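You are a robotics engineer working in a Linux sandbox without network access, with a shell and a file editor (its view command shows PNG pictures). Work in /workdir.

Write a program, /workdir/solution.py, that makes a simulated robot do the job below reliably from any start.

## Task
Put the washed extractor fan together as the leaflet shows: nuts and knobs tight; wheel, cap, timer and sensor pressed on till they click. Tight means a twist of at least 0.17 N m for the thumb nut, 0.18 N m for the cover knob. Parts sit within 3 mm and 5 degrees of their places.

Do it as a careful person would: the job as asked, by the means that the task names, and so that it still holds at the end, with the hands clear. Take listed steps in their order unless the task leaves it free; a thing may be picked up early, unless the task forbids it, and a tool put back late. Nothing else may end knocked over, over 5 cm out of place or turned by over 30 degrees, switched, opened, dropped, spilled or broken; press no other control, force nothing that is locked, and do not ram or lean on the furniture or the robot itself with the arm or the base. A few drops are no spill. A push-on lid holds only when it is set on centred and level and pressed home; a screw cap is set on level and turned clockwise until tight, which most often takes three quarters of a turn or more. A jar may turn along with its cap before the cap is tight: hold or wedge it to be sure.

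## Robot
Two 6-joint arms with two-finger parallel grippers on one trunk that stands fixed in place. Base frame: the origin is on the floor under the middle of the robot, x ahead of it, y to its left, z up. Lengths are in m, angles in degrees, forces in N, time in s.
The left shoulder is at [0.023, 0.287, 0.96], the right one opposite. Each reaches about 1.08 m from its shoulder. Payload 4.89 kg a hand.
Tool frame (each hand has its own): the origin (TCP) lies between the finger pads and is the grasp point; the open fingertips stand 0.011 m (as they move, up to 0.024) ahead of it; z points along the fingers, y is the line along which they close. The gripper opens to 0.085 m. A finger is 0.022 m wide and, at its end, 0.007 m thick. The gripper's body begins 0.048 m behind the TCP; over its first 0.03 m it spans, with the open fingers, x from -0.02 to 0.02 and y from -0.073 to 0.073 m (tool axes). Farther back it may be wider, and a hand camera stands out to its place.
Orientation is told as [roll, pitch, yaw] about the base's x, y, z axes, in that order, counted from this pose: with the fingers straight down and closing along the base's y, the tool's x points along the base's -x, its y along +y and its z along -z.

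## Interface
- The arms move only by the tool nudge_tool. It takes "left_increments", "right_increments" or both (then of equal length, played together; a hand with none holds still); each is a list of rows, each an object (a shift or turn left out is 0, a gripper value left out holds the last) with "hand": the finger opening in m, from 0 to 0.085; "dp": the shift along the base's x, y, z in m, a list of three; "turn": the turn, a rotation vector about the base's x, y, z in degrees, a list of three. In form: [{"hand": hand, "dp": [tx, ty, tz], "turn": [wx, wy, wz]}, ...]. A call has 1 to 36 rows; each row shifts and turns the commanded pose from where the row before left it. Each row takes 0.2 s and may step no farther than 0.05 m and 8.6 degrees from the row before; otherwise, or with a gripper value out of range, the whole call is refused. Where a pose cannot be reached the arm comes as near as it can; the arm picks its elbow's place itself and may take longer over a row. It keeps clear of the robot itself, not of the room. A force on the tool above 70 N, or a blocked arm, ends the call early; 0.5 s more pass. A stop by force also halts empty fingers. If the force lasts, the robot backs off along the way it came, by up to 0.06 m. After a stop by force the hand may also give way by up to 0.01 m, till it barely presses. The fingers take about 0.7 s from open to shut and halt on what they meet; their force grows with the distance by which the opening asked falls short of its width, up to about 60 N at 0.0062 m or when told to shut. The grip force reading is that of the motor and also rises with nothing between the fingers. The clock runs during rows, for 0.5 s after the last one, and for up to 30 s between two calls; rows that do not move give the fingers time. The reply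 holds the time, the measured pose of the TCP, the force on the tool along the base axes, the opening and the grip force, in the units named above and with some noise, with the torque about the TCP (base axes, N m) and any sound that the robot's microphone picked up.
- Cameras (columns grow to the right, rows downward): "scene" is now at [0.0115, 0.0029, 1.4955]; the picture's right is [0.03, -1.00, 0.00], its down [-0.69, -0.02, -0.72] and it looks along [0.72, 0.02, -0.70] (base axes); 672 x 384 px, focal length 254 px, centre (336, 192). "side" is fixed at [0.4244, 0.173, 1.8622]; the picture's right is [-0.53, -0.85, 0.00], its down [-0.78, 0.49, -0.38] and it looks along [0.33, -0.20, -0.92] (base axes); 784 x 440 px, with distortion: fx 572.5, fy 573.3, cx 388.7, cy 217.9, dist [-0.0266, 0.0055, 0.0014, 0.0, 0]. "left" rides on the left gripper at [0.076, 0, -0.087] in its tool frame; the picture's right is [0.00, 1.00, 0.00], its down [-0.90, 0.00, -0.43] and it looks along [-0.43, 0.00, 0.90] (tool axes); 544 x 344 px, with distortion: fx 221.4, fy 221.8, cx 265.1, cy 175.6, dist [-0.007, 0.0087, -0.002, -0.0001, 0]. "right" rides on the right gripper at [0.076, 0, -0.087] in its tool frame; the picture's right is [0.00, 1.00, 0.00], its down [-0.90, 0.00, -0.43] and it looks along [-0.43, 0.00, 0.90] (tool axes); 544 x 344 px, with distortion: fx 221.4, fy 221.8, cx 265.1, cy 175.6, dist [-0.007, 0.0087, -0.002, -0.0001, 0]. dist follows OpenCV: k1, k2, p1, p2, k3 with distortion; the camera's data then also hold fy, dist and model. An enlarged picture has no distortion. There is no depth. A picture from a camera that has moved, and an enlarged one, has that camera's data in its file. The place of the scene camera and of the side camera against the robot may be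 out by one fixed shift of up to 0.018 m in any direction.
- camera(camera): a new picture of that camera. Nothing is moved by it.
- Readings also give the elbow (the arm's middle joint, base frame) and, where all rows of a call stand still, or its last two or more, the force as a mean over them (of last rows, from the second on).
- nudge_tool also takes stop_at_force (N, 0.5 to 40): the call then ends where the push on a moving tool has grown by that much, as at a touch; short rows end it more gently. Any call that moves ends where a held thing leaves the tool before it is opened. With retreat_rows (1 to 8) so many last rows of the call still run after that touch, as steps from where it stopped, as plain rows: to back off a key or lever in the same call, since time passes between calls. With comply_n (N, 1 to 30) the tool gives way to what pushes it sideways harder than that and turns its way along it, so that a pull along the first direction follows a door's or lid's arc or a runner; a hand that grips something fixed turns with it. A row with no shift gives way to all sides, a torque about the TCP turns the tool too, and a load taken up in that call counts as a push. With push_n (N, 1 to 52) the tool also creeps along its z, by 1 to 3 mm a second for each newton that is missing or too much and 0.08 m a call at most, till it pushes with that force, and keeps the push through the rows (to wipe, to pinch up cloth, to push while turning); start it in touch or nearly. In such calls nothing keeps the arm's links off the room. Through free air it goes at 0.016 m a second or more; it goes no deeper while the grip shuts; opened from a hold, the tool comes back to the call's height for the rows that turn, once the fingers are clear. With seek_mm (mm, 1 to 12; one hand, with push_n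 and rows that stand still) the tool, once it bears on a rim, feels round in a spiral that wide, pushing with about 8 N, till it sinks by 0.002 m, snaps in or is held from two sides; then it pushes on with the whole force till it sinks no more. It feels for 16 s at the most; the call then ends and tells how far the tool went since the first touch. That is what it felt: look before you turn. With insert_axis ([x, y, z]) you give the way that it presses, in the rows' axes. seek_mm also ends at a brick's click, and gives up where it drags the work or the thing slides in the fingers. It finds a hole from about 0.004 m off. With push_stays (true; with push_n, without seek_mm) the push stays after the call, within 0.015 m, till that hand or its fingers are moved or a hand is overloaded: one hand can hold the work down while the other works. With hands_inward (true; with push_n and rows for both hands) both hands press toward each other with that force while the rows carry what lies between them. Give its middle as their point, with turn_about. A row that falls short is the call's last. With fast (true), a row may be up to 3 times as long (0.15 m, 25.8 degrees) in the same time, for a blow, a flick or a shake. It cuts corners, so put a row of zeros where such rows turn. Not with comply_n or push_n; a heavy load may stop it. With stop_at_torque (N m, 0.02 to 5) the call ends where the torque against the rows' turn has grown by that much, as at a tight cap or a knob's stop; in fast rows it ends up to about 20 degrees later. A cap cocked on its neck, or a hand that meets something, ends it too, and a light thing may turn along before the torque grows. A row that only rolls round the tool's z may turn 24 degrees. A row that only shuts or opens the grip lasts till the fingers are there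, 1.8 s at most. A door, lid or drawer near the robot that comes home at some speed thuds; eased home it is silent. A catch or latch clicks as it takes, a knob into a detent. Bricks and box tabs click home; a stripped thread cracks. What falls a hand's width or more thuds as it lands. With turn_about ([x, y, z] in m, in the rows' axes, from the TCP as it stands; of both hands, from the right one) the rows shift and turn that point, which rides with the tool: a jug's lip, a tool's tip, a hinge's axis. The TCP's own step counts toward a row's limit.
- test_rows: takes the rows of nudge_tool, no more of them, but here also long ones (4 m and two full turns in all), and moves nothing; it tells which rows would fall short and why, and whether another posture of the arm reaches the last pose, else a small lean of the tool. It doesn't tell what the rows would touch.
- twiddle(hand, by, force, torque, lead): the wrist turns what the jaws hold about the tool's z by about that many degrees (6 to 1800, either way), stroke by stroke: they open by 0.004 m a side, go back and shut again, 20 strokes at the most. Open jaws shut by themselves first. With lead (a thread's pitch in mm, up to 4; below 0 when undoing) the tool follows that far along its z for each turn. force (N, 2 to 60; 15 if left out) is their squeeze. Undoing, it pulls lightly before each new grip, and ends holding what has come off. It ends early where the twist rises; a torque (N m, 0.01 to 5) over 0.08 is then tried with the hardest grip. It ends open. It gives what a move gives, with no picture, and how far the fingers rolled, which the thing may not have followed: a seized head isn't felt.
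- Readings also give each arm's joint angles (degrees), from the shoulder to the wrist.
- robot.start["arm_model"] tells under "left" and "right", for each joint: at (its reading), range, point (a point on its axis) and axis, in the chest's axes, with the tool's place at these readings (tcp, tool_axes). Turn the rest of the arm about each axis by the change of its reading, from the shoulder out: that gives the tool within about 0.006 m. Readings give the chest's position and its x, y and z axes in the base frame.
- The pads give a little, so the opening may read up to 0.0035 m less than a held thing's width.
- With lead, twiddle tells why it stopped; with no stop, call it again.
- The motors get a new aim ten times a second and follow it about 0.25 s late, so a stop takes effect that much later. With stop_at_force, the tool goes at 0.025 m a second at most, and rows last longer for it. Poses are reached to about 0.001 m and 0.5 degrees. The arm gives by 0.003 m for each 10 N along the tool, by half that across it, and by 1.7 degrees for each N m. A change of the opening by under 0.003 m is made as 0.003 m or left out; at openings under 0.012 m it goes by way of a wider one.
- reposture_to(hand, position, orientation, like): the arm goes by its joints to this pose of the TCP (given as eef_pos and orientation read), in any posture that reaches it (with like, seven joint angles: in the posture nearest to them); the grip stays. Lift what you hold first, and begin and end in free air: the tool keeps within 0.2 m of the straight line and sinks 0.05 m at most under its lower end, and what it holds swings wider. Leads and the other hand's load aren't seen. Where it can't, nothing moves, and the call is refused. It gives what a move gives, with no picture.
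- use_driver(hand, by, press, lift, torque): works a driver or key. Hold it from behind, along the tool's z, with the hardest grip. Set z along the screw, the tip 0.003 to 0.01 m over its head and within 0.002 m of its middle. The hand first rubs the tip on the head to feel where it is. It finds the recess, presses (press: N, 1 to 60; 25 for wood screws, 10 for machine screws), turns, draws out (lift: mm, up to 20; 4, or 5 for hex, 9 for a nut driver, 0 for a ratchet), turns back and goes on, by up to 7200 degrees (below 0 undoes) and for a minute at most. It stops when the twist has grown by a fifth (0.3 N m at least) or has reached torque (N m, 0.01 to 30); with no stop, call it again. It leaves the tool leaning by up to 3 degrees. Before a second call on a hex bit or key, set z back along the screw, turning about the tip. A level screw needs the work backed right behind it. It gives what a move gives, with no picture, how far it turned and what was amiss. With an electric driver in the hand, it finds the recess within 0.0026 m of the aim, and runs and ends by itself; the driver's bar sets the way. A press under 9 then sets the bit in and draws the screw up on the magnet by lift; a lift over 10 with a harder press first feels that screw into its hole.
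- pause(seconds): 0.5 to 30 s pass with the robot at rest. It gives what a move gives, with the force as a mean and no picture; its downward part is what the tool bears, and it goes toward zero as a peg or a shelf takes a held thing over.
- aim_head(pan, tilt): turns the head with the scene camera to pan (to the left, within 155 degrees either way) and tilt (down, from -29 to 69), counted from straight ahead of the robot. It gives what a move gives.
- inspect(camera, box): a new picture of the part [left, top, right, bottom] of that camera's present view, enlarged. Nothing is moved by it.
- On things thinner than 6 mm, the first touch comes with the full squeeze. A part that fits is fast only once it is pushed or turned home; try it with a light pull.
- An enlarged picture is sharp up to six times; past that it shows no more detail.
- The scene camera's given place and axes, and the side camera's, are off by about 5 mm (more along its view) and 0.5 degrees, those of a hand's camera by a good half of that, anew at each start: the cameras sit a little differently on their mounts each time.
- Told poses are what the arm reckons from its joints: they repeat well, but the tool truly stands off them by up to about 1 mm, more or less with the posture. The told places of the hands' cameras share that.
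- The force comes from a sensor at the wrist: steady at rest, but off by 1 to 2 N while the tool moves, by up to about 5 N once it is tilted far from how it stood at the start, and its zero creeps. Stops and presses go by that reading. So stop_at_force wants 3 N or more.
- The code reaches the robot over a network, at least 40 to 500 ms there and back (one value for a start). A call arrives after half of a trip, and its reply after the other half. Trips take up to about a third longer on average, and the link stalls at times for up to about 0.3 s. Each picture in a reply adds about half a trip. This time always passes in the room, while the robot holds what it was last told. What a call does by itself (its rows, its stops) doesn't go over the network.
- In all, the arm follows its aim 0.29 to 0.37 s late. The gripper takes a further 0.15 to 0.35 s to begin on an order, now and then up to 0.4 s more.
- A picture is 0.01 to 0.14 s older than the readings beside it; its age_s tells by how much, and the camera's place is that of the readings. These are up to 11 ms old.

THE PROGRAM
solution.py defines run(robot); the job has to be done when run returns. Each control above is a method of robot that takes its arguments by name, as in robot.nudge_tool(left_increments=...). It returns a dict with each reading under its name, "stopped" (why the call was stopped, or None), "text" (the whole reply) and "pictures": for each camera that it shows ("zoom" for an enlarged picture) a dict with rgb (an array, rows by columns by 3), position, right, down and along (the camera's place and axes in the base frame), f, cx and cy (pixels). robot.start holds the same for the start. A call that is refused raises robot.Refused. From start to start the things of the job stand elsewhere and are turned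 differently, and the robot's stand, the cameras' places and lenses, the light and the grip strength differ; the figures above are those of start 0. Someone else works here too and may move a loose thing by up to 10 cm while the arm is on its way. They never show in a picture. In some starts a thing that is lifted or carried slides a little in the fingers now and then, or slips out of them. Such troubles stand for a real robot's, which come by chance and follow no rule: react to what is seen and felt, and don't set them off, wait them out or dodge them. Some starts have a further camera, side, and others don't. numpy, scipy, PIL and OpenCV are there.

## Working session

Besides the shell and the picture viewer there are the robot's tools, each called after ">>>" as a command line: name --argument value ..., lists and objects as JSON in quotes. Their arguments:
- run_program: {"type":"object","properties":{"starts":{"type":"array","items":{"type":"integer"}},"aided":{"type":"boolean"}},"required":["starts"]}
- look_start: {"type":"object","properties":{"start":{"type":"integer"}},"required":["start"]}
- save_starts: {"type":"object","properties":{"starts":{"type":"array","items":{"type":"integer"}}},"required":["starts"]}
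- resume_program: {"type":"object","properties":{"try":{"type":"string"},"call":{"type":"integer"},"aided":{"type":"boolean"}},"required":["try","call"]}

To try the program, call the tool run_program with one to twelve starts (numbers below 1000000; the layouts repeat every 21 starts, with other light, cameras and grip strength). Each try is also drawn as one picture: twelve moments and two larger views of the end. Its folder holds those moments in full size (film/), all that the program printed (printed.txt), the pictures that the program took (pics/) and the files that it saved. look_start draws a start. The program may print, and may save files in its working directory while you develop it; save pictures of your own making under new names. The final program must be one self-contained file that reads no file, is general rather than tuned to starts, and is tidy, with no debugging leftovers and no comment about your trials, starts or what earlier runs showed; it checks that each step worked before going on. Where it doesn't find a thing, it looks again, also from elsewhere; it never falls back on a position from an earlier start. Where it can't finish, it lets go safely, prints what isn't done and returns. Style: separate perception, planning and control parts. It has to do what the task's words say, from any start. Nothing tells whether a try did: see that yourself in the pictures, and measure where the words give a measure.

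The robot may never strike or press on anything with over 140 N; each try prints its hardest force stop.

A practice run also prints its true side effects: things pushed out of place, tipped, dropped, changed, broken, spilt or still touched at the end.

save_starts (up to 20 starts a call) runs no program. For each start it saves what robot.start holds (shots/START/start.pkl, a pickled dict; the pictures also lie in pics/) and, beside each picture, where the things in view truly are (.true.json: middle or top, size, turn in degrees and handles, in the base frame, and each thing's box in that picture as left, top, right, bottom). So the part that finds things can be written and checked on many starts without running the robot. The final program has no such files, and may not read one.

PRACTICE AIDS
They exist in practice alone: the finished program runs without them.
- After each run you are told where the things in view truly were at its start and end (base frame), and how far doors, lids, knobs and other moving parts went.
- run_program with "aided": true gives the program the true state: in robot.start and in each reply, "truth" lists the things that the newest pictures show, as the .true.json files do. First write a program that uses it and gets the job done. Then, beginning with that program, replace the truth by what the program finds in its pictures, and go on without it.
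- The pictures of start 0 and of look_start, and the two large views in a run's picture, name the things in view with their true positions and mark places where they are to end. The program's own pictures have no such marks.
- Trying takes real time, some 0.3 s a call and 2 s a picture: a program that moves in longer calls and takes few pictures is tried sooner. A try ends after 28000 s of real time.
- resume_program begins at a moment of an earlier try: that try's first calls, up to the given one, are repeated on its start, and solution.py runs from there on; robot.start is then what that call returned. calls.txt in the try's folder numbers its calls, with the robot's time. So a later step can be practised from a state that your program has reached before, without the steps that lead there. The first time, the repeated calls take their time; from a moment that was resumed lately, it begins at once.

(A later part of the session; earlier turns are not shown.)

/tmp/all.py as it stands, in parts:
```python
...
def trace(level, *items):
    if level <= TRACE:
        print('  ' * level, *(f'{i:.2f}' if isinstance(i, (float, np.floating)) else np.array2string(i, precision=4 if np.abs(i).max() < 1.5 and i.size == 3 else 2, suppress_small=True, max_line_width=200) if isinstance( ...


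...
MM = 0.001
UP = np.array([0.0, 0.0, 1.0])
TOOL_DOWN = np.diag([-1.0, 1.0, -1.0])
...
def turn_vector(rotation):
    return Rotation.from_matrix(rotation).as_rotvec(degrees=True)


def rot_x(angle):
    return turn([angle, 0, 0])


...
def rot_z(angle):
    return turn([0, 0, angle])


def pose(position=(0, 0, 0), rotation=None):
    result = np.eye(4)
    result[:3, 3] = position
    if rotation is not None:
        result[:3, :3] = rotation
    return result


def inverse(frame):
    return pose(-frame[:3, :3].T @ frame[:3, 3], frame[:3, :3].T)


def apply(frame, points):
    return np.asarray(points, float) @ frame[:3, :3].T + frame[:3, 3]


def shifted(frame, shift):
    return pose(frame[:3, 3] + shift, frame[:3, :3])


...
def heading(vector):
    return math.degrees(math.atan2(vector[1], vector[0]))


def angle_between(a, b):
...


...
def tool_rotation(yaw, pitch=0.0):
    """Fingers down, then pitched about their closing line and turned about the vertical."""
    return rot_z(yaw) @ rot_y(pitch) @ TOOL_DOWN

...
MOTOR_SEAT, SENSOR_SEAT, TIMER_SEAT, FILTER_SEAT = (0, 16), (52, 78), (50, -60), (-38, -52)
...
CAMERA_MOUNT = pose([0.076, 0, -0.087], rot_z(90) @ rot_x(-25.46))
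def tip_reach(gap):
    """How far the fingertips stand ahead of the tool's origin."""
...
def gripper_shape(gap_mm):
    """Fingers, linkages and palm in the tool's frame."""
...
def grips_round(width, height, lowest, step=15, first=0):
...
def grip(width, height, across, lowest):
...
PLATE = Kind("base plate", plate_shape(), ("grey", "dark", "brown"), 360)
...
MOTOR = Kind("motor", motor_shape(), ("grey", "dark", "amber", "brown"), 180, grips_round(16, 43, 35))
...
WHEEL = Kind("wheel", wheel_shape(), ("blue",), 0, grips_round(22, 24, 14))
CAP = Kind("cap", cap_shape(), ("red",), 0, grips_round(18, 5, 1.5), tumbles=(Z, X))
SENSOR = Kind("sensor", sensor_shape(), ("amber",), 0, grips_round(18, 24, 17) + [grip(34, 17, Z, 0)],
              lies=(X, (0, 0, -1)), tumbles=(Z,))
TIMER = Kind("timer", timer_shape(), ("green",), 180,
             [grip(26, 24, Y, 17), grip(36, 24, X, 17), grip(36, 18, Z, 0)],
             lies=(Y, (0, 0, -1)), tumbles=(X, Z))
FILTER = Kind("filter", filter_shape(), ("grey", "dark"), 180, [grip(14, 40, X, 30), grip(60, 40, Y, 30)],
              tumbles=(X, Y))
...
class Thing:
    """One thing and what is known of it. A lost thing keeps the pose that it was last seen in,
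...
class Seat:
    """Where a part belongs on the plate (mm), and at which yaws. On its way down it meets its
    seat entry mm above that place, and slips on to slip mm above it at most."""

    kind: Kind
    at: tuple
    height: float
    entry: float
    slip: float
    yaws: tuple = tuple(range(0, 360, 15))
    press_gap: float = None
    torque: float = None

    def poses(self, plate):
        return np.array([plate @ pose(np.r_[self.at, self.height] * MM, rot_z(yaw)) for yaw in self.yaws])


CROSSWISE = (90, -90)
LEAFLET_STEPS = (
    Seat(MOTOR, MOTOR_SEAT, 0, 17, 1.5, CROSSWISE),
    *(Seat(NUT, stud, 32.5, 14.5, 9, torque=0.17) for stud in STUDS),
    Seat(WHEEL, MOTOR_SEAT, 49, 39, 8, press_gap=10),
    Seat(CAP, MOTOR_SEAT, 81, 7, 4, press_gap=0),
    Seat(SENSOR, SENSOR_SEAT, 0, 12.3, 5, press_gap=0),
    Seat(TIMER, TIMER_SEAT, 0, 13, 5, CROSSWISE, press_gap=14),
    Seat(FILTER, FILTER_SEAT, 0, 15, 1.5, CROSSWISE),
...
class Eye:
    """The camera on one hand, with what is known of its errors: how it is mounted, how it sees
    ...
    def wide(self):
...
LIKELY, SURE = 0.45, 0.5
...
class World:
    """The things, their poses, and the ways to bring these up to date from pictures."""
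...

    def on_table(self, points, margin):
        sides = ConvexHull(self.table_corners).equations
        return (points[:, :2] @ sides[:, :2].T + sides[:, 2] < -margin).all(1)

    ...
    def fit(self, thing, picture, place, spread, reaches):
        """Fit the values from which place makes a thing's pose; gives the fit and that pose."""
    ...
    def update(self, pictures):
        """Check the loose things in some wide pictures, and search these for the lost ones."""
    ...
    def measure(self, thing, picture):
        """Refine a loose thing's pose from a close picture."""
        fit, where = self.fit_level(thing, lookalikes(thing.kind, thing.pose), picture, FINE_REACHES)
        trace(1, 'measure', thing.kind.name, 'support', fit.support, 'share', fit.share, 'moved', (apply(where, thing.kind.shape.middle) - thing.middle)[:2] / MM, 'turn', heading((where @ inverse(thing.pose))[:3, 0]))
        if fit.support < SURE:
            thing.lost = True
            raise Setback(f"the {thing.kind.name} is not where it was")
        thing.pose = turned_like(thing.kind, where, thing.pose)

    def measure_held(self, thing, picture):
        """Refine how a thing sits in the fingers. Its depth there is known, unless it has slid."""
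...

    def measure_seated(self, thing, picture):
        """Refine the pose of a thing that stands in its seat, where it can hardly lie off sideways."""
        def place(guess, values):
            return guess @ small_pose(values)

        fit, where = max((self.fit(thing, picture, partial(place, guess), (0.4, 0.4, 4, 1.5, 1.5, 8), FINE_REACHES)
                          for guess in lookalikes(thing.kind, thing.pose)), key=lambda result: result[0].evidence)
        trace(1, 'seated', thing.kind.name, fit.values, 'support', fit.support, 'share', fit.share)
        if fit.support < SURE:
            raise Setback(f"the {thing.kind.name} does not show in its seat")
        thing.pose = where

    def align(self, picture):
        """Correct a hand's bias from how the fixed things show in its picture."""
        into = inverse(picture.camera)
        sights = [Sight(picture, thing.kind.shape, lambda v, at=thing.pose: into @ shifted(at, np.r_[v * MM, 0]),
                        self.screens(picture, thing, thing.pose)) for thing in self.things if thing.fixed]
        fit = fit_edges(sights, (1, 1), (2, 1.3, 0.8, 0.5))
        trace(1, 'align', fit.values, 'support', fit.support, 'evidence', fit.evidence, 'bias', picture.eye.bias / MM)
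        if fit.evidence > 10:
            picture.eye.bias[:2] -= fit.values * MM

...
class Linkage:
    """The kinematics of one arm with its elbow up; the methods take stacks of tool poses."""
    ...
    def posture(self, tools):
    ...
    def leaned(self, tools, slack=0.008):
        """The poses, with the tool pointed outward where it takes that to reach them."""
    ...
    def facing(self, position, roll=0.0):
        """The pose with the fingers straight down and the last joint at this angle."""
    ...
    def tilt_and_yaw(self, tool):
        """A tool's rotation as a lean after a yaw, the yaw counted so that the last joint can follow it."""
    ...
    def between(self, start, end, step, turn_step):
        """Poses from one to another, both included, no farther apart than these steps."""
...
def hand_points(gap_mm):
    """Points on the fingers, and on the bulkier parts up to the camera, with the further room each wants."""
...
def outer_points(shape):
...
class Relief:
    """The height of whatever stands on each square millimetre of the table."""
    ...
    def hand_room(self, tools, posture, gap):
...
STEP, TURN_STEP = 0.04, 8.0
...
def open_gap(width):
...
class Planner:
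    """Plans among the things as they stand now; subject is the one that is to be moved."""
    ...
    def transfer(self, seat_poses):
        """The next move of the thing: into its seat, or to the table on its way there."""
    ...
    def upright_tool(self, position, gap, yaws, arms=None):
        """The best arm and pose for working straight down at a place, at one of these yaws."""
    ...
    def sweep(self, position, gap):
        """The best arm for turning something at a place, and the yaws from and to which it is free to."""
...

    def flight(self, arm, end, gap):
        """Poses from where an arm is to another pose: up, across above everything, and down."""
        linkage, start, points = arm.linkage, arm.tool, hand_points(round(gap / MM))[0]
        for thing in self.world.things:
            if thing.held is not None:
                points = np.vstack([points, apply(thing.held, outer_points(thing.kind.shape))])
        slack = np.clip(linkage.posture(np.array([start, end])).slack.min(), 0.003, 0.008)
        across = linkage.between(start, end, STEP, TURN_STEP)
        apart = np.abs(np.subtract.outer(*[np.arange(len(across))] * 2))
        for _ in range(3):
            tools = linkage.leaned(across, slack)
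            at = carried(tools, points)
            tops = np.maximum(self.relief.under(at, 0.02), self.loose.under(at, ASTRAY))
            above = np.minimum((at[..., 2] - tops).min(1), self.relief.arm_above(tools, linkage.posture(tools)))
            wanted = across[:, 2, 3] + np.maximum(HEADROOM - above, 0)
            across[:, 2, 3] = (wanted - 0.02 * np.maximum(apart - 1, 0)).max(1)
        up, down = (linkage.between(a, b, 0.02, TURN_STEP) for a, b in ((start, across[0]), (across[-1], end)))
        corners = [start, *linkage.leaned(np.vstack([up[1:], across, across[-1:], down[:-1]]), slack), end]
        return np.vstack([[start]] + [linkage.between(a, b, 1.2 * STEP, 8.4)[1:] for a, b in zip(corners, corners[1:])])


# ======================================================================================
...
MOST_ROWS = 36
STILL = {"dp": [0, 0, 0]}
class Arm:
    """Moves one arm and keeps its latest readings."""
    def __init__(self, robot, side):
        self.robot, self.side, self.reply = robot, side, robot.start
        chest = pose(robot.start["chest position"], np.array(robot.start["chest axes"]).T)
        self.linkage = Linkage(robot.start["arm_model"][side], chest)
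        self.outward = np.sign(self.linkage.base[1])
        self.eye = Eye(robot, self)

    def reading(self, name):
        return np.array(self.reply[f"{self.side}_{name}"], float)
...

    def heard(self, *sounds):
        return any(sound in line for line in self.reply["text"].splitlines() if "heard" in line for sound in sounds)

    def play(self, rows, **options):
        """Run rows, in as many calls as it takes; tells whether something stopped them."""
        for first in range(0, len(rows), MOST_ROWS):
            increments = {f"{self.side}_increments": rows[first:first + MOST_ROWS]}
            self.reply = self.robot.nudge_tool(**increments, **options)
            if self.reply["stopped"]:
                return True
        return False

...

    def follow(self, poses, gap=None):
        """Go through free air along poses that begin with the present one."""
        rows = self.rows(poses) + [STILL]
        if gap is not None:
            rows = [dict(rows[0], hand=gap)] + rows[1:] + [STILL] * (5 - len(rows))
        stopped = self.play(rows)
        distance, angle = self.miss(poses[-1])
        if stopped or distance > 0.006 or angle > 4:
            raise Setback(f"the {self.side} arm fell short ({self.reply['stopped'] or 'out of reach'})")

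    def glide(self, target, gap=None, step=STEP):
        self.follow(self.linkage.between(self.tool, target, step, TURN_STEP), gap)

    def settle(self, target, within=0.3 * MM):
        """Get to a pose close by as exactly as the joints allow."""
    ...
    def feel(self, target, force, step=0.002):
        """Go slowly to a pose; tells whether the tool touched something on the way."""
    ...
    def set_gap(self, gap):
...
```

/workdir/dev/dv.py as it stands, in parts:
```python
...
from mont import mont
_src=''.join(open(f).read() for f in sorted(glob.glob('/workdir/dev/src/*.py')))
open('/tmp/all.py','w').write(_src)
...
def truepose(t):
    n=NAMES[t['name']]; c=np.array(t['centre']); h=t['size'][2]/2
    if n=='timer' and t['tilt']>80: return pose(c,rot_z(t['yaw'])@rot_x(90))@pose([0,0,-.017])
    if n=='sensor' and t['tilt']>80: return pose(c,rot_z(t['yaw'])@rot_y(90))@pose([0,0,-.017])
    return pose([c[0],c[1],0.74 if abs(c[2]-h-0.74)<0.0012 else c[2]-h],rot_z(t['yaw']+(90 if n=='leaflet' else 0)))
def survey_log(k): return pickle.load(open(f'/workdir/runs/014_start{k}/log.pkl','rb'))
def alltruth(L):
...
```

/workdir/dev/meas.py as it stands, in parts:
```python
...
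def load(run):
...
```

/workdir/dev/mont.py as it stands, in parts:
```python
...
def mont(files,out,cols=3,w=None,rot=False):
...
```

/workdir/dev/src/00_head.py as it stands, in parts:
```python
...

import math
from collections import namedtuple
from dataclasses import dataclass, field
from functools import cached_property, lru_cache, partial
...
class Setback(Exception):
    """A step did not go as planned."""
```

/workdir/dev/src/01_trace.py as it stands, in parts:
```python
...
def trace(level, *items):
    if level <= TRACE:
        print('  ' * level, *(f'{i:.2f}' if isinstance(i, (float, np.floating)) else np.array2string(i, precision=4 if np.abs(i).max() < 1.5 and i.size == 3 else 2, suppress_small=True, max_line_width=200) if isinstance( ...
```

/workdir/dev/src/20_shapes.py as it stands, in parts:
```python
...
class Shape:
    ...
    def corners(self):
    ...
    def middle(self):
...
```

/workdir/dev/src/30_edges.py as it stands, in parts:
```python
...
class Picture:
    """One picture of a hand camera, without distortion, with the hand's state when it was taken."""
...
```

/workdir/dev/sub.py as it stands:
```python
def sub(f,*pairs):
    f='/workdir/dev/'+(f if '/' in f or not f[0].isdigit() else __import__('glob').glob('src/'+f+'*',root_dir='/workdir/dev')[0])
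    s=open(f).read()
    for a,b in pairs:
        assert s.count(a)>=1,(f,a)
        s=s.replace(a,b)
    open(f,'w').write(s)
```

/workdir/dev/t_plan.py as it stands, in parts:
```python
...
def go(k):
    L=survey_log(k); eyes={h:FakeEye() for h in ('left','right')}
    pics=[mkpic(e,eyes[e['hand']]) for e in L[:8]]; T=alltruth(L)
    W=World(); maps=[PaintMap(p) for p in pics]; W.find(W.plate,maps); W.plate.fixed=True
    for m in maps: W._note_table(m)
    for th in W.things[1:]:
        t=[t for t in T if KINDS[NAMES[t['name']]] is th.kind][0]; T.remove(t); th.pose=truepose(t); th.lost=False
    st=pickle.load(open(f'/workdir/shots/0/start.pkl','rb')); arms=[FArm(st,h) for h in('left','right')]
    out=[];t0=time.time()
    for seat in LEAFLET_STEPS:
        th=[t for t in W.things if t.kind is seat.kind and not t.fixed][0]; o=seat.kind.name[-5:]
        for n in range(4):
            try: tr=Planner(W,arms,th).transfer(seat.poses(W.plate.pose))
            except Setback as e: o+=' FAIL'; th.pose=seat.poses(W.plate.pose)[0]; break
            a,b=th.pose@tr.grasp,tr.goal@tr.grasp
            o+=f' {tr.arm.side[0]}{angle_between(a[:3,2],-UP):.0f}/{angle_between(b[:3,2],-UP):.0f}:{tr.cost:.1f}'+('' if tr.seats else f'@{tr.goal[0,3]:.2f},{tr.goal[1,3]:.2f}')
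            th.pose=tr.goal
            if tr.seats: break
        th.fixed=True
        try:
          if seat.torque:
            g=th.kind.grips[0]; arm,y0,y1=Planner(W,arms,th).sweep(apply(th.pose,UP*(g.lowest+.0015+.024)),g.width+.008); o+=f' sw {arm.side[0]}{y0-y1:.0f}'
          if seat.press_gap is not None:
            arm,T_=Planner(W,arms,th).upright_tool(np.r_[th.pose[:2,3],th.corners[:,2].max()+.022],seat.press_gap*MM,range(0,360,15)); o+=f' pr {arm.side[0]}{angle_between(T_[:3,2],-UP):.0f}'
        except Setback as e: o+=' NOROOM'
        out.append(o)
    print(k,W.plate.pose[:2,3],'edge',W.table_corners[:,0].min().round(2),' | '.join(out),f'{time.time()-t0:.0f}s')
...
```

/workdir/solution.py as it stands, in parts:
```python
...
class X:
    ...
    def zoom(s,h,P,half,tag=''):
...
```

```bash
cd /workdir/dev; cat > /tmp/t.py <<'E'
from dv import *
ims=[]
for k,n in ((2,'timer module'),(3,'humidity sensor')):
    L=survey_log(k)
    for e in L[8:]:
        if e['tag']==n: ims.append(cv2.resize(e['pic']['rgb'][:,:,::-1],(544,344)))
    print([(t['centre'],t['yaw']) for t in alltruth(L) if t['name']==n])
mont(ims,'/tmp/a.png',2)
E
PYTHONPATH=$PYTHONPATH:/workdir/dev python /tmp/t.py; grep -n "filter\|cassette" -A6 e[6-9].py | cut -c1-260 | head -30
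```

```text
[([0.634, 0.031, 0.753], 165.0)]
[([0.658, -0.084, 0.749], 0.0)]
e8.py:32:    insert(x,h,'filter cassette',PC+[-0.0381,-0.0539],0,0.030,(10,20))
e8.py:33:    x.rows(h,[{'hand':0.03},{},{}]); x.go(h,x.pos(h)+[0,0,0.1],hold=2); look(x,h,'end','filter cassette',np.array([0.777,-0.054,0.78]))
e8.py-34-    x.go(h,[0.7,-0.2,0.95])
e8.py-35-    pick(x,h,(0.651,-0.225),0.012,0,0.022); x.go(h,[0.68,-0.42,0.9]); x.go(h,[0.68,-0.42,0.777]); x.rows(h,[{'hand':0.035},{},{}]); x.go(h,[0.68,-0.42,0.95])
e8.py-36-    t=standup(x,h,'timer module',(0.662,-0.13),-24,0.036,0.013,(0.68,-0.25))
e8.py-37-    yaw=(t['yaw']+90)%180-90
e8.py-38-    pick(x,h,t['centre'][:2],0.020,yaw,0.026)
e8.py-39-    insert(x,h,'timer module',PC+[0.0518,-0.0601],90,0.020,(10,20,30,40,50))
```

View /tmp/a.png

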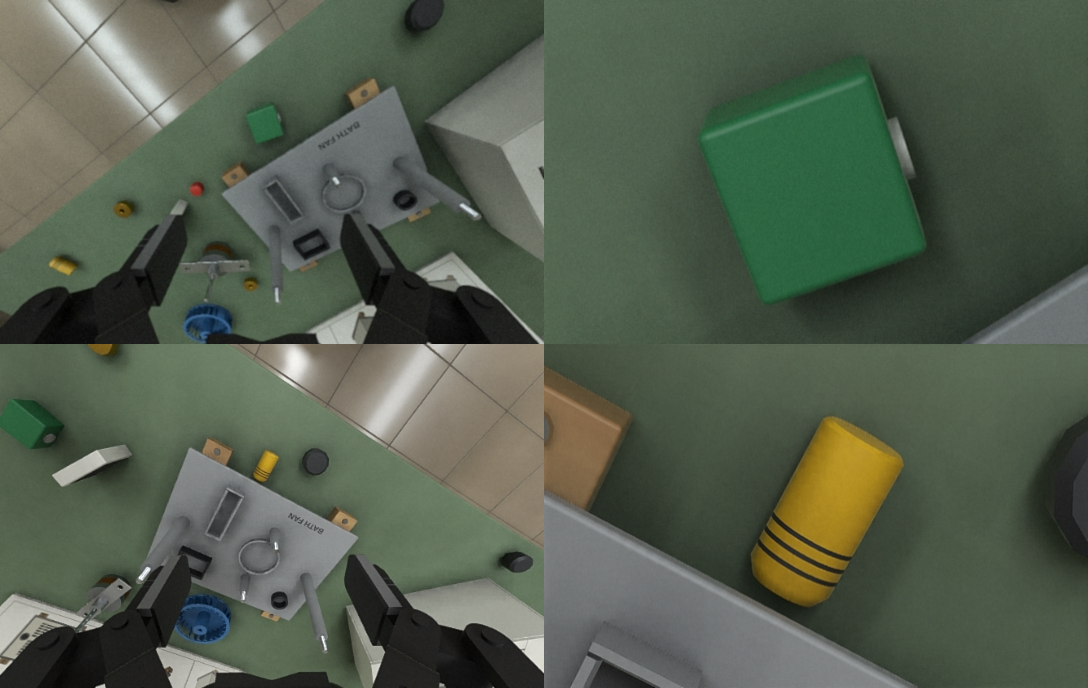

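```bash
cd /workdir/dev; python - <<'E'
from sub import sub
sub('dv.py',("rot_z(t['yaw'])@rot_x(90))","rot_z(t['yaw']+180)@rot_x(-90))"))
sub('24',("grips_round(18, 24, 17) + [grip(34, 17, Z, 0)],","\n              grips_round(18, 24, 17) + [grip(18, 10, Y, 17), grip(34, 17, Z, 0)],"),("0, \n","0,\n"),("press_gap=10","press_gap=13"))
E
cat > /tmp/t.py <<'E'
from dv import *
st=pickle.load(open(f'/workdir/shots/0/start.pkl','rb')); Lk=Linkage(st['arm_model']['right'],pose(st['chest position']))
P=pose([.77,0,.764]); th=[Thing(PLATE,P)]
for s in LEAFLET_STEPS:
    R=Relief(.74,th); g=s.poses(P)[0]
    if s.kind in (FILTER,TIMER,SENSOR):
      for gr in s.kind.grips[:2]:
        for low in (17,20,24,30,34,38,41):
            if (low>=30)!=(s.kind is FILTER): continue
            Ts=np.array([pose(g[:3,3]+UP*(low*MM+tip_reach(gr.width)),tool_rotation(y)) for y in (0,90,180,270)])
            print(s.kind.name,gr.width,low,R.hand_room(Ts,Lk.posture(Ts),gr.width+.01)*1000)
    th.append(Thing(s.kind,g))
E
PYTHONPATH=$PYTHONPATH:/workdir/dev python /tmp/t.py
```

```text
sensor 0.018000000000000002 17 [-27.78  -72.268 -27.78  -72.96 ]
sensor 0.018000000000000002 20 [-21.78  -66.268 -21.78  -66.96 ]
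sensor 0.018000000000000002 24 [-13.78  -58.268 -13.78  -58.96 ]
sensor 0.018000000000000002 17 [-27.78  -72.268 -27.78  -72.96 ]
sensor 0.018000000000000002 20 [-21.78  -66.268 -21.78  -66.96 ]
sensor 0.018000000000000002 24 [-13.78  -58.268 -13.78  -58.96 ]
timer 0.026000000000000002 17 [-16.1   4.5 -16.1   4.5]
timer 0.026000000000000002 20 [-10.1   4.5 -10.1   4.5]
timer 0.026000000000000002 24 [-2.1  4.5 -2.1  4.5]
timer 0.036000000000000004 17 [-26.1   4.5 -26.1   4.5]
timer 0.036000000000000004 20 [-20.1   4.5 -20.1   4.5]
timer 0.036000000000000004 24 [-12.1   4.5 -12.1   4.5]
filter 0.014 30 [-11.167   1.5   -11.167   1.5  ]
filter 0.014 34 [-3.167  1.5   -3.167  1.5  ]
filter 0.014 38 [3.75 4.5  4.   4.5 ]
filter 0.014 41 [4.  4.5 4.  4.5]
filter 0.06 30 [-78.5  -0.  -78.5  -0. ]
filter 0.06 34 [-70.5   4.  -70.5   4. ]
filter 0.06 38 [-62.5   4.5 -62.5   4.5]
filter 0.06 41 [-56.5   4.5 -56.5   4.5]
```

```bash
cd /workdir/dev; python - <<'E'
from sub import sub
sub('24',("[grip(14, 40, X, 30), grip(60, 40, Y, 30)]","[grip(14, 40, X, 38), grip(60, 40, Y, 38)]"),("press_gap=14","press_gap=17"),
('''    torque: float = None

    def poses(self, plate):
        return np.array([plate @ pose(np.r_[self.at, self.height] * MM, rot_z(yaw)) for yaw in self.yaws])
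''','''    torque: float = None
    on: Kind = PLATE

    def poses(self, base):
        return np.array([base @ pose(np.r_[self.at, self.height] * MM, rot_z(yaw)) for yaw in self.yaws])
'''),
("Seat(WHEEL, MOTOR_SEAT, 49, 39, 8, press_gap=13)","Seat(WHEEL, (0, 0), 49, 39, 8, press_gap=13, on=MOTOR)"),
("Seat(CAP, MOTOR_SEAT, 81, 7, 4, press_gap=0)","Seat(CAP, (0, 0), 81, 7, 4, press_gap=0, on=MOTOR)"),
('''Where a part belongs on the plate (mm), and at which yaws. On its way down it meets its
    seat entry mm above that place, and slips on to slip mm above it at most."""''',
'''Where a part belongs on the plate or on another part (mm), and at which yaws. On its way down
    it meets its seat entry mm above that place, and slips on to slip mm above it at most. Then it
    is pressed home by the fingertips, press_gap mm apart, or screwed down to a torque."""'''))
sub('60',('''        self.eye = Eye(robot, self)
''','''        self.eye = Eye(robot, self)
        self.clicks = 0
'''),('''    def heard(self, *sounds):
        return any(sound in line for line in self.reply["text"].splitlines() if "heard" in line for sound in sounds)

''',''),
('''            if self.reply["stopped"]:
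''','''            self.clicks += len(re.findall(r"heard:.*(snap|click)", self.reply["text"]))
            notes = [l[:150] for l in self.reply["text"].split("\\n") if not l.startswith(("left_", "right_", "chest", "head ", "clock", "left joints", "right joints"))]
            trace(3 - bool(notes or options), self.side, self.reply["clock"], len(rows), options or '', self.tool[:3, 3], self.reading("orientation"), 'F', self.reading("force"), 'T', self.reading("wrist_torque")[2], 'gap', self.gap / MM, *notes)
            if self.reply["stopped"]:
'''))
sub('00',("import math\n","import math\nimport re\n"))
sub('40',('''    def measure_seated(self, thing, picture):
        """Refine the pose of a thing that stands in its seat, where it can hardly lie off sideways."""
''','''    def measure_seated(self, thing, picture):
        """Measure the height and yaw of a thing in its seat, where it can hardly lie off sideways."""
'''),('''        if fit.support < SURE:
            raise Setback(f"the {thing.kind.name} does not show in its seat")
        thing.pose = where
''','''        if fit.support < SURE or angle_between(where[:3, 2], UP) > 4:
            raise Setback(f"the {thing.kind.name} does not stand straight in its seat")
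        thing.pose = pose([*thing.pose[:2, 3], where[2, 3]], rot_z(heading(where[:3, 0])))
'''),('''    def on_table(self''','''    def base_of(self, seat):
        return next(thing for thing in self.things if thing.kind is seat.on)

    def seat_poses(self, seat):
        return seat.poses(self.base_of(seat).pose)

    def on_table(self'''))
sub('t_plan.py',("seat.poses(W.plate.pose)","W.seat_poses(seat)"))
E
cat > src/65_hands.py <<'E'


# ======================================================================================
# Control: moving and looking among the things
# ======================================================================================

PARKING = (0.42, 0.58, 1.1)
SURVEY_HEIGHT = 1.06
# x, y (toward the arm's own side), yaw and pitch of the tool
SURVEYS = (((0.66, 0.42, 0, 0), (0.84, 0.40, 0, 0), (0.78, 0.10, 0, -30), (0.80, 0.10, 0, 0), (0.66, 0.08, 0, 0)),
           ((0.70, 0.60, -60, 0), (0.86, 0.25, 90, 0), (0.80, 0.05, 150, 0), (0.64, 0.20, -90, 0)))
BARE_SPOT = np.array([-60, 65, 0]) * MM


class Hands:
    """Both arms; one is at work while the other waits aside."""

    def __init__(self, robot, world):
        self.world = world
        self.arms = [Arm(robot, side) for side in ("left", "right")]
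        self.working = None

    def planner(self, subject=None):
        return Planner(self.world, self.arms, subject)

    def fly(self, arm, target, gap=None):
        """Go to a pose by a safe way; the fingers change their gap once they are above things."""
        up, onward = self.planner().flight(arm, target, gap)
        rows = arm.rows(up), arm.rows(onward)
        arm.follow(np.vstack([up, onward[1:]]), gap, len(up) - 1)

    def park(self, arm):
        self.fly(arm, arm.linkage.facing(np.multiply(PARKING, (1, arm.outward, 1))))

    def travel(self, arm, target, gap=None):
        if self.working not in (None, arm):
            self.park(self.working)
        self.working = arm
        self.fly(arm, target, gap)

    def survey(self, stations):
        """Look the table over with both hands."""
        pictures = []
        for arm in self.arms:
            for x, y, yaw, pitch in stations:
                station = pose((x, y * arm.outward, SURVEY_HEIGHT), tool_rotation(yaw * arm.outward, pitch))
                self.travel(arm, arm.linkage.leaned(station), gap=0)
                pictures.append(arm.eye.wide())
        self.world.update(pictures)

    def search(self, things):
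        """Survey the table, from more and more places, till these things are found."""
        for stations in SURVEYS * 2:
            if any(thing.lost for thing in things):
                self.survey(stations)
        for thing in things:
            if thing.lost:
                raise Setback(f"the {thing.kind.name} is nowhere to be seen")

    def calibrate(self, arm):
        """Learn a camera's mount and its hand's bias from views of the plate and a touch on it."""
        plate, eye, pictures = self.world.plate, arm.eye, []
        for height, roll in ((0.29, 0), (0.17, 130), (0.17, 0), (0.17, -130)):
            self.travel(arm, arm.linkage.leaned(arm.linkage.facing(plate.pose[:3, 3] + UP * height, roll)), gap=0)
            pictures.append(eye.zoom(plate.corners, 0.01))
        self.world.calibrate(eye, pictures, (10, 7, 4, 2.5, 1.5, 1))
        spot = apply(plate.pose, BARE_SPOT) + UP * tip_reach(0)
        bearing = arm.linkage.posture(pose(spot, TOOL_DOWN)).bearing
        for rolls in (range(-160, 0, 10), range(0, 161, 10)):
            _, tool = self.planner().upright_tool(spot, 0, bearing - np.array(rolls), [arm])
            self.travel(arm, shifted(tool, UP * 0.012))
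            pictures.append(eye.wide())
        if not arm.feel(shifted(tool, -UP * 0.01), 4):
            raise Setback("the base plate was not felt")
        eye.bias[2] += spot[2] - arm.tool[2, 3]
        self.world.calibrate(eye, pictures, (2.5, 1.5, 1, 0.7, 0.5))
        trace(1, 'mount', (inverse(CAMERA_MOUNT) @ eye.mount)[:3, 3] / MM, turn_vector((inverse(CAMERA_MOUNT) @ eye.mount)[:3, :3]), 'bias', eye.bias / MM, 'plate', plate.pose[:3, 3], heading(plate.pose[:3, 0]))

    def look_at_loose(self, arm, thing, yaw, gap):
        """From above a loose thing, bring its pose and those of its neighbours up to date."""
        for _ in range(3):
            self.search([thing])
            spot = np.r_[thing.middle[:2], max(thing.corners[:, 2].max() + 0.08, self.world.floor + 0.13)]
            self.travel(arm, arm.linkage.leaned(pose(spot, tool_rotation(yaw))), gap)
            self.world.update([arm.eye.wide()])
            if not thing.lost:
                return self.world.measure(thing, arm.eye.zoom(thing.corners, 0.008))
        raise Setback(f"the {thing.kind.name} keeps leaving its place")

    def look_at_seated(self, arm, thing):
        """A picture of a thing on the plate, from where a hand is, in which the plate lines up."""
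        picture = arm.eye.zoom(thing.corners, 0.02)
        self.world.align(picture, thing)
        return picture
E
cat > src/70_skills.py <<'E'


# ======================================================================================
# Control: skills
# ======================================================================================

PRESS_FORCES = (18, 32, 43, 52)
THREAD_PITCH = 1 * MM
ROLL_STEP = 24


def holds(arm, width):
    return -0.0045 < arm.gap - width < 0.002


def take(hands, thing, seat):
    """Pick a loose thing up in a way that suits its next move, and give the plan of that move."""
    world, looked = hands.world, None
    for _ in range(6):
        plan = hands.planner(thing).transfer(world.seat_poses(seat))
        arm, grasp, gap = plan.arm, thing.pose @ plan.grasp, open_gap(plan.width)
        trace(0, 'plan', thing.kind.name, arm.side, 'cost', plan.cost, 'grasp', arm.linkage.tilt_and_yaw(grasp), 'to', plan.goal[:3, 3], arm.linkage.tilt_and_yaw(plan.goal @ plan.grasp), plan.seats)
        if arm is not looked:
            hands.look_at_loose(arm, thing, arm.linkage.tilt_and_yaw(grasp)[3], gap)
            looked = arm
            continue
        lowest = apply(grasp, gripper_shape(round(gap / MM)).corners)[:, 2].min()
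        above = UP * (thing.corners[:, 2].max() + 0.01 - lowest)
        hands.travel(arm, arm.linkage.leaned(shifted(grasp, above), 0.003), gap)
        world.measure(thing, arm.eye.zoom(thing.corners, 0.008))
        if np.linalg.norm((thing.pose @ plan.grasp - grasp)[:3, 3]) < 0.004 and \
                angle_between((thing.pose @ plan.grasp)[:3, 1], grasp[:3, 1]) < 8:
            grab(arm, thing, thing.pose @ plan.grasp, above, plan.width)
            return plan
    raise Setback(f"the {thing.kind.name} does not hold still")


def grab(arm, thing, grasp, above, width):
    arm.settle(arm.linkage.leaned(shifted(grasp, above), 0.003), within=0.8 * MM)
    if arm.feel(grasp, 5, step=0.004):
        raise Setback(f"the fingers met something on their way to the {thing.kind.name}")
    arm.set_gap(0)
    if not holds(arm, width):
        raise Setback(f"the fingers did not close on the {thing.kind.name}")
    closed_on = inverse(arm.tool) @ grasp
    thing.held = pose(closed_on[:3, 3] * (1, 0, 1)) @ inverse(grasp) @ thing.pose


def let_go(arm, thing, where):
    arm.set_gap(open_gap(arm.gap + MM))
    thing.pose, thing.held = where, None


def tool_for(thing, goal, height):
    """The pose of the tool with a held thing so many mm above a goal."""
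    return shifted(goal, UP * height * MM) @ inverse(thing.held)


def height_over(arm, thing, goal):
    return ((arm.tool @ thing.held)[2, 3] - goal[2, 3]) / MM


def set_down(hands, arm, thing, goal):
    """Put a held thing on the table."""
    hands.travel(arm, tool_for(thing, goal, 15))
    hands.world.measure_held(thing, arm.eye.zoom(apply(arm.tool @ thing.held, thing.kind.shape.corners), 0.008))
    arm.glide(tool_for(thing, goal, 8))
    if not arm.feel(tool_for(thing, goal, -8), 3.5, step=0.0015) or height_over(arm, thing, goal) > 5:
        raise Setback(f"the {thing.kind.name} did not come to rest on the table")
    let_go(arm, thing, goal)


def insert(hands, arm, thing, seat, goal):
    """Slip a held part into its seat, as far as it goes lightly, and let go of it."""
    world = hands.world
    for _ in range(3):
        hands.travel(arm, arm.linkage.leaned(tool_for(thing, goal, seat.entry + 10), 0.003))
        picture = arm.eye.zoom(np.vstack([apply(at, thing.kind.shape.corners) for at in (goal, arm.tool @ thing.held)]), 0.012)
        world.measure_held(thing, picture)
        world.align(picture, thing)
        arm.settle(tool_for(thing, goal, seat.entry + 3))
        arm.feel(tool_for(thing, goal, -3), 6)
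        trace(0, 'inserted to', height_over(arm, thing, goal), 'off', ((arm.tool @ thing.held) - goal)[:2, 3] / MM)
        if height_over(arm, thing, goal) > seat.slip:
            arm.play([STILL] * 2, push_n=10, seek_mm=4, insert_axis=[0, 0, -1])
            trace(0, 'sought to', height_over(arm, thing, goal), 'off', ((arm.tool @ thing.held) - goal)[:2, 3] / MM)
        height = height_over(arm, thing, goal)
        if height <= seat.slip:
            let_go(arm, thing, shifted(goal, UP * max(height, 0) * MM))
            thing.fixed = True
            return
    raise Setback(f"the {thing.kind.name} does not go into its seat")


def check_seated(hands, thing, seat):
    """Look at a part in its seat with the hand at work, and give its height over that seat in mm."""
    arm = hands.working
    spot = np.r_[thing.pose[:2, 3], thing.corners[:, 2].max() + 0.04]
    if arm.tool[2, 3] < spot[2]:
        hands.travel(arm, arm.linkage.leaned(pose(spot, arm.tool[:3, :3])), max(arm.gap, 0.03))
    hands.world.measure_seated(thing, hands.look_at_seated(arm, thing))
    return (thing.pose[2, 3] - hands.world.seat_poses(seat)[0, 2, 3]) / MM


def press(hands, thing, seat):
    """Press a part with the fingertips, harder step by step, till it clicks."""
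    gap, home = seat.press_gap * MM, hands.world.seat_poses(seat)[0]
    top = home[:3, 3] + UP * (thing.kind.shape.corners[:, 2].max() + tip_reach(gap))
    yaws = heading(thing.pose[:3, 0]) + (np.array(CROSSWISE) if thing.kind.period else np.arange(0, 360, 15))
    arm, tool = hands.planner(thing).upright_tool(top, gap, yaws)
    hands.travel(arm, arm.linkage.leaned(shifted(tool, UP * (seat.slip + 8) * MM), 0.003), gap)
    clicks = arm.clicks
    arm.settle(shifted(tool, UP * (seat.slip + 3) * MM), within=0.6 * MM)
    arm.feel(shifted(tool, -UP * 0.005), 4)
    for force in PRESS_FORCES:
        if arm.clicks == clicks:
            arm.play([STILL] * 3, push_n=force)
    trace(0, 'pressed to', (arm.tool - tool)[2, 3] / MM, arm.clicks - clicks)
    if arm.clicks == clicks:
        raise Setback(f"the {thing.kind.name} does not click")
    thing.pose = shifted(thing.pose, UP * (home[2, 3] - thing.pose[2, 3]))


def twist_rows(angle, step):
    """Rows that turn the tool clockwise, seen from above, and follow the thread down."""
    count = math.ceil(abs(angle) / step)
    return [{"turn": [0, 0, -angle / count], "dp": [0, 0, -THREAD_PITCH * angle / count / 360]}] * count


def run_down(arm, width, stroke, turns):
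    """Spin a nut down in light strokes; tells whether it came to bear."""
    cycle = ([{"hand": width - 0.0017}] + [STILL] * 2 + twist_rows(stroke, ROLL_STEP) + [STILL]
             + [{"hand": width + 0.008}] + [STILL] * 2 + twist_rows(-stroke, ROLL_STEP) + [STILL])
    per_call = max(MOST_ROWS // len(cycle), 1)
    for _ in range(math.ceil(turns * 360 / stroke / per_call)):
        if arm.play(cycle * per_call, stop_at_torque=0.12):
            return True
    return False


def tighten(arm, torque, room):
    """Turn a nut with the hardest grip, by so many degrees at most; gives the greatest twist felt."""
    arm.set_gap(0)
    rest, greatest = arm.reading("wrist_torque")[2], 0.0
    for _ in range(int(room / 4)):
        arm.play(twist_rows(4, 4) + [STILL] * 2)
        twist = arm.reading("wrist_torque")[2] - rest
        greatest = max(greatest, twist)
        if twist > torque or twist < greatest - 0.15:
            break
    return greatest


def screw(hands, thing, seat):
    """Run a nut or knob down its thread and tighten it well beyond the torque asked for."""
    hold, home = thing.kind.grips[0], hands.world.seat_poses(seat)[0]
    gap = hold.width + 0.008
    spot = home[:3, 3] + UP * (hold.lowest + 0.002 + tip_reach(hold.width))
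    arm, first, last = hands.planner(thing).sweep(spot, gap)
    bearing = False
    for _ in range(6):
        hands.travel(arm, arm.linkage.leaned(pose(spot + UP * 0.035, tool_rotation(first - 15)), 0.003), gap)
        hands.world.measure_seated(thing, hands.look_at_seated(arm, thing))
        height = thing.pose[2, 3] - home[2, 3]
        yaw = first - (first - heading(thing.pose[:3, :3] @ hold.across)) % 30
        tool = pose(spot, tool_rotation(yaw))
        arm.settle(arm.linkage.leaned(shifted(tool, UP * 0.02), 0.003))
        if arm.feel(tool, 5, step=0.004):
            raise Setback(f"the fingers met something on their way to the {thing.kind.name}")
        trace(0, 'screw', thing.kind.name, 'height', height / MM, 'yaw', yaw, 'to', last)
        if bearing and height < 1.5 * MM:
            twist = tighten(arm, 2.5 * seat.torque, 48)
            arm.set_gap(gap)
            trace(0, 'twist', twist)
            if twist > 1.7 * seat.torque:
                thing.pose[2, 3] = home[2, 3]
                return
            bearing = twist > 0.1
        else:
            bearing = run_down(arm, hold.width, min((yaw - last) // 30 * 30, 300), max(height, 0) / THREAD_PITCH + 2)
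            arm.set_gap(gap)
        arm.glide(arm.linkage.leaned(shifted(arm.tool, UP * 0.035), 0.003), step=0.02)
    raise Setback(f"the {thing.kind.name} does not get tight")
E
cat > src/80_job.py <<'E'


# ======================================================================================
# The job
# ======================================================================================

def choose(hands, seat):
    """The loose part for a seat that lies nearest to it."""
    loose = [thing for thing in hands.world.things if thing.kind is seat.kind and not thing.fixed]
    place = hands.world.seat_poses(seat)[0, :3, 3]
    return min(loose, key=lambda thing: np.inf if thing.lost else np.linalg.norm(thing.middle - place))


def fit_part(hands, seat):
    thing = choose(hands, seat)
    if seat.kind is WHEEL:
        motor = hands.world.base_of(seat)
        arm, tool = hands.planner().upright_tool(motor.pose[:3, 3] + UP * 0.14, 0.05, range(0, 360, 15), [hands.working])
        hands.travel(arm, tool, 0.05)
        hands.world.measure(motor, hands.look_at_seated(arm, motor))
    for _ in range(4):
        plan = take(hands, thing, seat)
        if plan.seats:
            insert(hands, plan.arm, thing, seat, plan.goal)
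            break
        set_down(hands, plan.arm, thing, plan.goal)
    if seat.press_gap is not None:
        press(hands, thing, seat)
    if seat.torque is not None:
        screw(hands, thing, seat)
    height = check_seated(hands, thing, seat)
    trace(0, 'DONE', thing.kind.name, height, hands.working.reply["clock"])
    thing.pose[2, 3] -= height * MM


def run(robot):
    world = World()
    hands = Hands(robot, world)
    for arm in hands.arms:
        hands.park(arm)
    hands.search(world.things)
    for arm in reversed(hands.arms):
        hands.calibrate(arm)
    for seat in LEAFLET_STEPS[:STEPS]:
        fit_part(hands, seat)
    hands.park(hands.working)
E
python - <<'E'
from sub import sub
sub('65',('''        up, onward = self.planner().flight(arm, target, gap)
        rows = arm.rows(up), arm.rows(onward)
        arm.follow(np.vstack([up, onward[1:]]), gap, len(up) - 1)
''','''        poses, risen = self.planner().flight(arm, target, [arm.gap] + ([] if gap is None else [gap]))
        arm.follow(poses, gap, risen)
'''))
sub('60',('''    def follow(self, poses, gap=None):
        """Go through free air along poses that begin with the present one."""
        rows = self.rows(poses) + [STILL]
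        if gap is not None:
            rows = [dict(rows[0], hand=gap)] + rows[1:] + [STILL] * (5 - len(rows))
''','''    def follow(self, poses, gap=None, gap_row=0):
        """Go through free air along poses that begin with the present one, changing the gap in some row."""
        rows = self.rows(poses) + [STILL]
        if gap is not None and abs(gap - self.gap) > 0.0015:
            rows[gap_row:gap_row] = [{"hand": gap}] + [STILL] * 2
'''),('''    def glide(self, target, gap=None, step=STEP):
        self.follow(self.linkage.between(self.tool, target, step, TURN_STEP), gap)''','''    def glide(self, target, step=0.02):
        self.follow(self.linkage.between(self.tool, target, step, TURN_STEP))'''))
sub('70',(", 0.003), step=0.02)",", 0.003))"))
sub('55',('''    def flight(self, arm, end, gap):
        """Poses from where an arm is to another pose: up, across above everything, and down."""
        linkage, start, points = arm.linkage, arm.tool, hand_points(round(gap / MM))[0]
        for thing in self.world.things:
            if thing.held is not None:
                points = np.vstack([points, apply(thing.held, outer_points(thing.kind.shape))])
''','''    def flight(self, arm, end, gaps):
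        """Poses from where an arm is to another pose: up, across above everything, and down;
        with the number of the first one that is up."""
        linkage, start = arm.linkage, arm.tool
        loads = [apply(t.held, outer_points(t.kind.shape)) for t in self.world.things if t.held is not None]
        points = np.vstack([hand_points(round(gap / MM))[0] for gap in gaps] + loads)
'''),('''        corners = [start, *linkage.leaned(np.vstack([up[1:], across, across[-1:], down[:-1]]), slack), end]
        return np.vstack([[start]] + [linkage.between(a, b, 1.2 * STEP, 8.4)[1:] for a, b in zip(corners, corners[1:])])
''','''        corners = [start, *linkage.leaned(np.vstack([up[1:], across, across[-1:], down[:-1]]), slack), end]
        legs = [linkage.between(a, b, 1.2 * STEP, 8.4)[1:] for a, b in zip(corners, corners[1:])]
        return np.vstack([[start], *legs]), sum(map(len, legs[:len(up) - 1]))
'''))
sub('40',('''    def align(self, picture):
        """Correct a hand's bias from how the fixed things show in its picture."""''','''    def align(self, picture, subject):
        """Correct a hand's bias from how the fixed things but one show in its picture."""'''),
("for thing in self.things if thing.fixed]","\n                  for thing in self.things if thing.fixed and thing is not subject]"),(") \n",")\n"))
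E
cat > src/02_debug.py <<'E'
import pickle, time
STEPS = 99
SHOTS = []
class Recorder:
    def __init__(self, robot): self._r = robot
    def __getattr__(self, name): return getattr(self._r, name)
E
cat > src/99_debug.py <<'E'


_run, _Picture = run, Picture.__init__
def _init(self, data, told, gap, eye):
    _Picture(self, data, told, gap, eye)
    w = WORLD[0]
    SHOTS.append(dict(pic=data, pos=told, gap=gap, hand=eye.arm.side, mount=eye.mount, bias=eye.bias.copy(), floor=w.floor,
        things=[(t.kind.name, None if t.pose is None else t.pose.copy(), t.lost, t.fixed, t.fallen, t.held) for t in w.things]))
    trace(1, '[pic', len(SHOTS) - 1, ']')
Picture.__init__ = _init
WORLD, _World = [None], World.__init__
def _winit(self):
    _World(self); WORLD[0] = self
World.__init__ = _winit
def run(robot):
    t0 = time.time()
    try:
        _run(robot)
    except Exception:
        import traceback; print(traceback.format_exc()[-900:])
    finally:
        pickle.dump(SHOTS, open('log.pkl', 'wb')); print('real', round(time.time() - t0), 'cpu', round(time.process_time()))
E
cat > build.py <<'E'
import glob,sys,re
src=''.join(open(f).read() for f in sorted(glob.glob('/workdir/dev/src/*.py')))
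for a in sys.argv[1:]:
    k,v=a.split('='); src,n=re.subn(rf'(?m)^{k} = .*$',f'{k} = {v}',src,1); assert n,k
compile(src,'s','exec'); open('/workdir/solution.py','w').write(src); print(len(src.split('\n')),'lines')
E
sed -i "s|sorted(glob.glob('/workdir/dev/src/\*.py')))|sorted(glob.glob('/workdir/dev/src/*.py')) if '99_' not in f)|" dv.py; grep -n "_src=" dv.py; python build.py STEPS=2; python -m pyflakes ../solution.py 2>&1 | head
```

```text
4:_src=''.join(open(f).read() for f in sorted(glob.glob('/workdir/dev/src/*.py')) if '99_' not in f)
1836 lines
python3.13: No module named pyflakes/workdir/dev/build.py:4: DeprecationWarning: 'count' is passed as positional argument
  k,v=a.split('='); src,n=re.subn(rf'(?m)^{k} = .*$',f'{k} = {v}',src,1); assert n,k
```

>>> run_program --starts '[0]'

```text
start 0: the program ran to its end; ended at 87 s after 31 calls; force stops 0; side effects: none; picture: runs/016_start0/film.png
truly, at the start (base frame, m): fan motor middle [0.851, -0.19, 0.784], turned -162.0 degrees; filter cassette middle [0.786, -0.395, 0.765], turned -123.0 degrees; fan cover middle [0.875, 0.325, 0.798], turned 43.0 degrees; thumb nut middle [0.777, -0.188, 0.746], turned 57.0 degrees; thumb nut middle [0.909, -0.283, 0.746], turned -103.0 degrees; blower wheel middle [0.651, -0.225, 0.756], turned 5.0 degrees; shaft cap middle [0.809, -0.313, 0.746], turned -147.0 degrees; timer module middle [0.662, -0.13, 0.753], turned 66.0 degrees; humidity sensor middle [0.669, -0.359, 0.749], turned 5.0 degrees; cover knob middle [0.688, 0.341, 0.75], turned -52.0 degrees; cover knob middle [0.703, 0.245, 0.75], turned 160.0 degrees
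truly, at the end (base frame, m): fan motor middle [0.851, -0.19, 0.784], turned -162.0 degrees; filter cassette middle [0.786, -0.395, 0.765], turned -123.0 degrees; fan cover middle [0.875, 0.325, 0.798], turned 43.0 degrees; thumb nut middle [0.777, -0.188, 0.746], turned 57.0 degrees; thumb nut middle [0.909, -0.283, 0.746], turned -103.0 degrees; blower wheel middle [0.651, -0.225, 0.756], turned 5.0 degrees; shaft cap middle [0.809, -0.313, 0.746], turned -147.0 degrees; timer module middle [0.662, -0.13, 0.753], turned 66.0 degrees; humidity sensor middle [0.669, -0.359, 0.749], turned 5.0 degrees; cover knob middle [0.688, 0.341, 0.75], turned -52.0 degrees; cover knob middle [0.703, 0.245, 0.75], turned 160.0 degrees; leaflet middle [1.097, -0.123, 0.873], turned -85.0 degrees
   [pic 0 ]
   [pic 1 ]
   [pic 2 ]
   [pic 3 ]
   [pic 4 ]
   [pic 5 ]
   [pic 6 ]
   [pic 7 ]
   [pic 8 ]
   [pic 9 ]
   [pic 10 ]
   [pic 11 ]
   found base plate [0.8167 0.0013 0.8085] 0.51
   found cover [0.8761 0.3277 0.7983] 0.64
   found leaflet [ 1.0997 -0.1378  0.8725] 0.59
   found wheel [ 0.6539 -0.2242  0.756 ] 0.69
   found timer [ 0.6622 -0.1357  0.753 ] 0.68
   found cap [ 0.8133 -0.3109  0.746 ] 0.47
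   found sensor [ 0.6725 -0.3549  0.749 ] 0.54
   found thumb nut [ 0.779  -0.1894  0.7465] 0.48
   found thumb nut [ 0.909  -0.2836  0.7465] 0.46
   found filter [ 0.7891 -0.3937  0.765 ] 0.58
   found motor [ 0.8523 -0.1877  0.784 ] 0.51
   found knob [0.7023 0.2439 0.75  ] 0.51
   found knob [0.6869 0.34   0.75  ] 0.48
   [pic 12 ]
   [pic 13 ]
   [pic 14 ]
   [pic 15 ]
   calibrate [ 1.04 -0.71 -3.91  0.03 -0.34 -0.24 -1.54 -1.13  0.1 ] support 0.82
Traceback (most recent call last):
  File "solution.py", line 1831, in run
    _run(robot)
    ~~~~^^^^^^^
  File "solution.py", line 1810, in run
    hands.calibrate(arm)
    ~~~~~~~~~~~~~~~^^^^^
  File "solution.py", line 1560, in calibrate
    _, tool = self.planner().upright_tool(spot, 0, bearing - np.array(rolls), [arm])
              ~~~~~~~~~~~~~~~~~~~~~~~~~~~^^^^^^^^^^^^^^^^^^^^^^^^^^^^^^^^^^^^^^^^^^^
  File "solution.py", line 1372, in upright_tool
    raise Setback("there is no room for the hand")
<run_path>.Setback: there is no room for the hand

real 66 cpu 17
```

```bash
cd /workdir/dev; python - <<'E'
from sub import sub
sub('65',('''upright_tool(spot, 0, bearing - np.array(rolls), [arm])
            self.travel(arm, shifted(tool, UP * 0.012))''','''upright_tool(spot + UP * 0.01, 0, bearing - np.array(rolls), [arm])
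            self.travel(arm, tool)'''),("shifted(tool, -UP * 0.01)","shifted(tool, -UP * 0.02)"))
sub('02',('''    def __getattr__(self, name): return getattr(self._r, name)''','''    def __getattr__(self, name):
        f = getattr(self._r, name)
        if name not in ('camera', 'inspect'): return f
        def g(**k):
            r = f(**k); TRUTH[0] = r.get('truth'); return r
        return g
TRUTH = [None]'''))
sub('99',("floor=w.floor,","floor=w.floor, truth=TRUTH[0],"),("_run(robot)","_run(Recorder(robot))"),("    trace(1, '[pic', len(SHOTS) - 1, ']')\n",""))
sub('01',("print('  ' * level, *","print('  ' * level + f'[{len(SHOTS) - 1}]', *"))
sub('build.py',(",src,1)",",src,count=1)"))
E
wc -l src/*; python build.py STEPS=2
```

```text
   25 src/00_head.py
    6 src/01_trace.py
   12 src/02_debug.py
   87 src/10_geometry.py
  167 src/20_shapes.py
  107 src/22_models.py
  132 src/24_kinds.py
  148 src/30_edges.py
  148 src/35_finding.py
   31 src/38_eye.py
  205 src/40_world.py
   67 src/50_reach.py
  100 src/52_relief.py
  177 src/55_plans.py
   85 src/60_arm.py
   93 src/65_hands.py
  183 src/70_skills.py
   46 src/80_job.py
   21 src/99_debug.py
 1840 total
1841 lines
```

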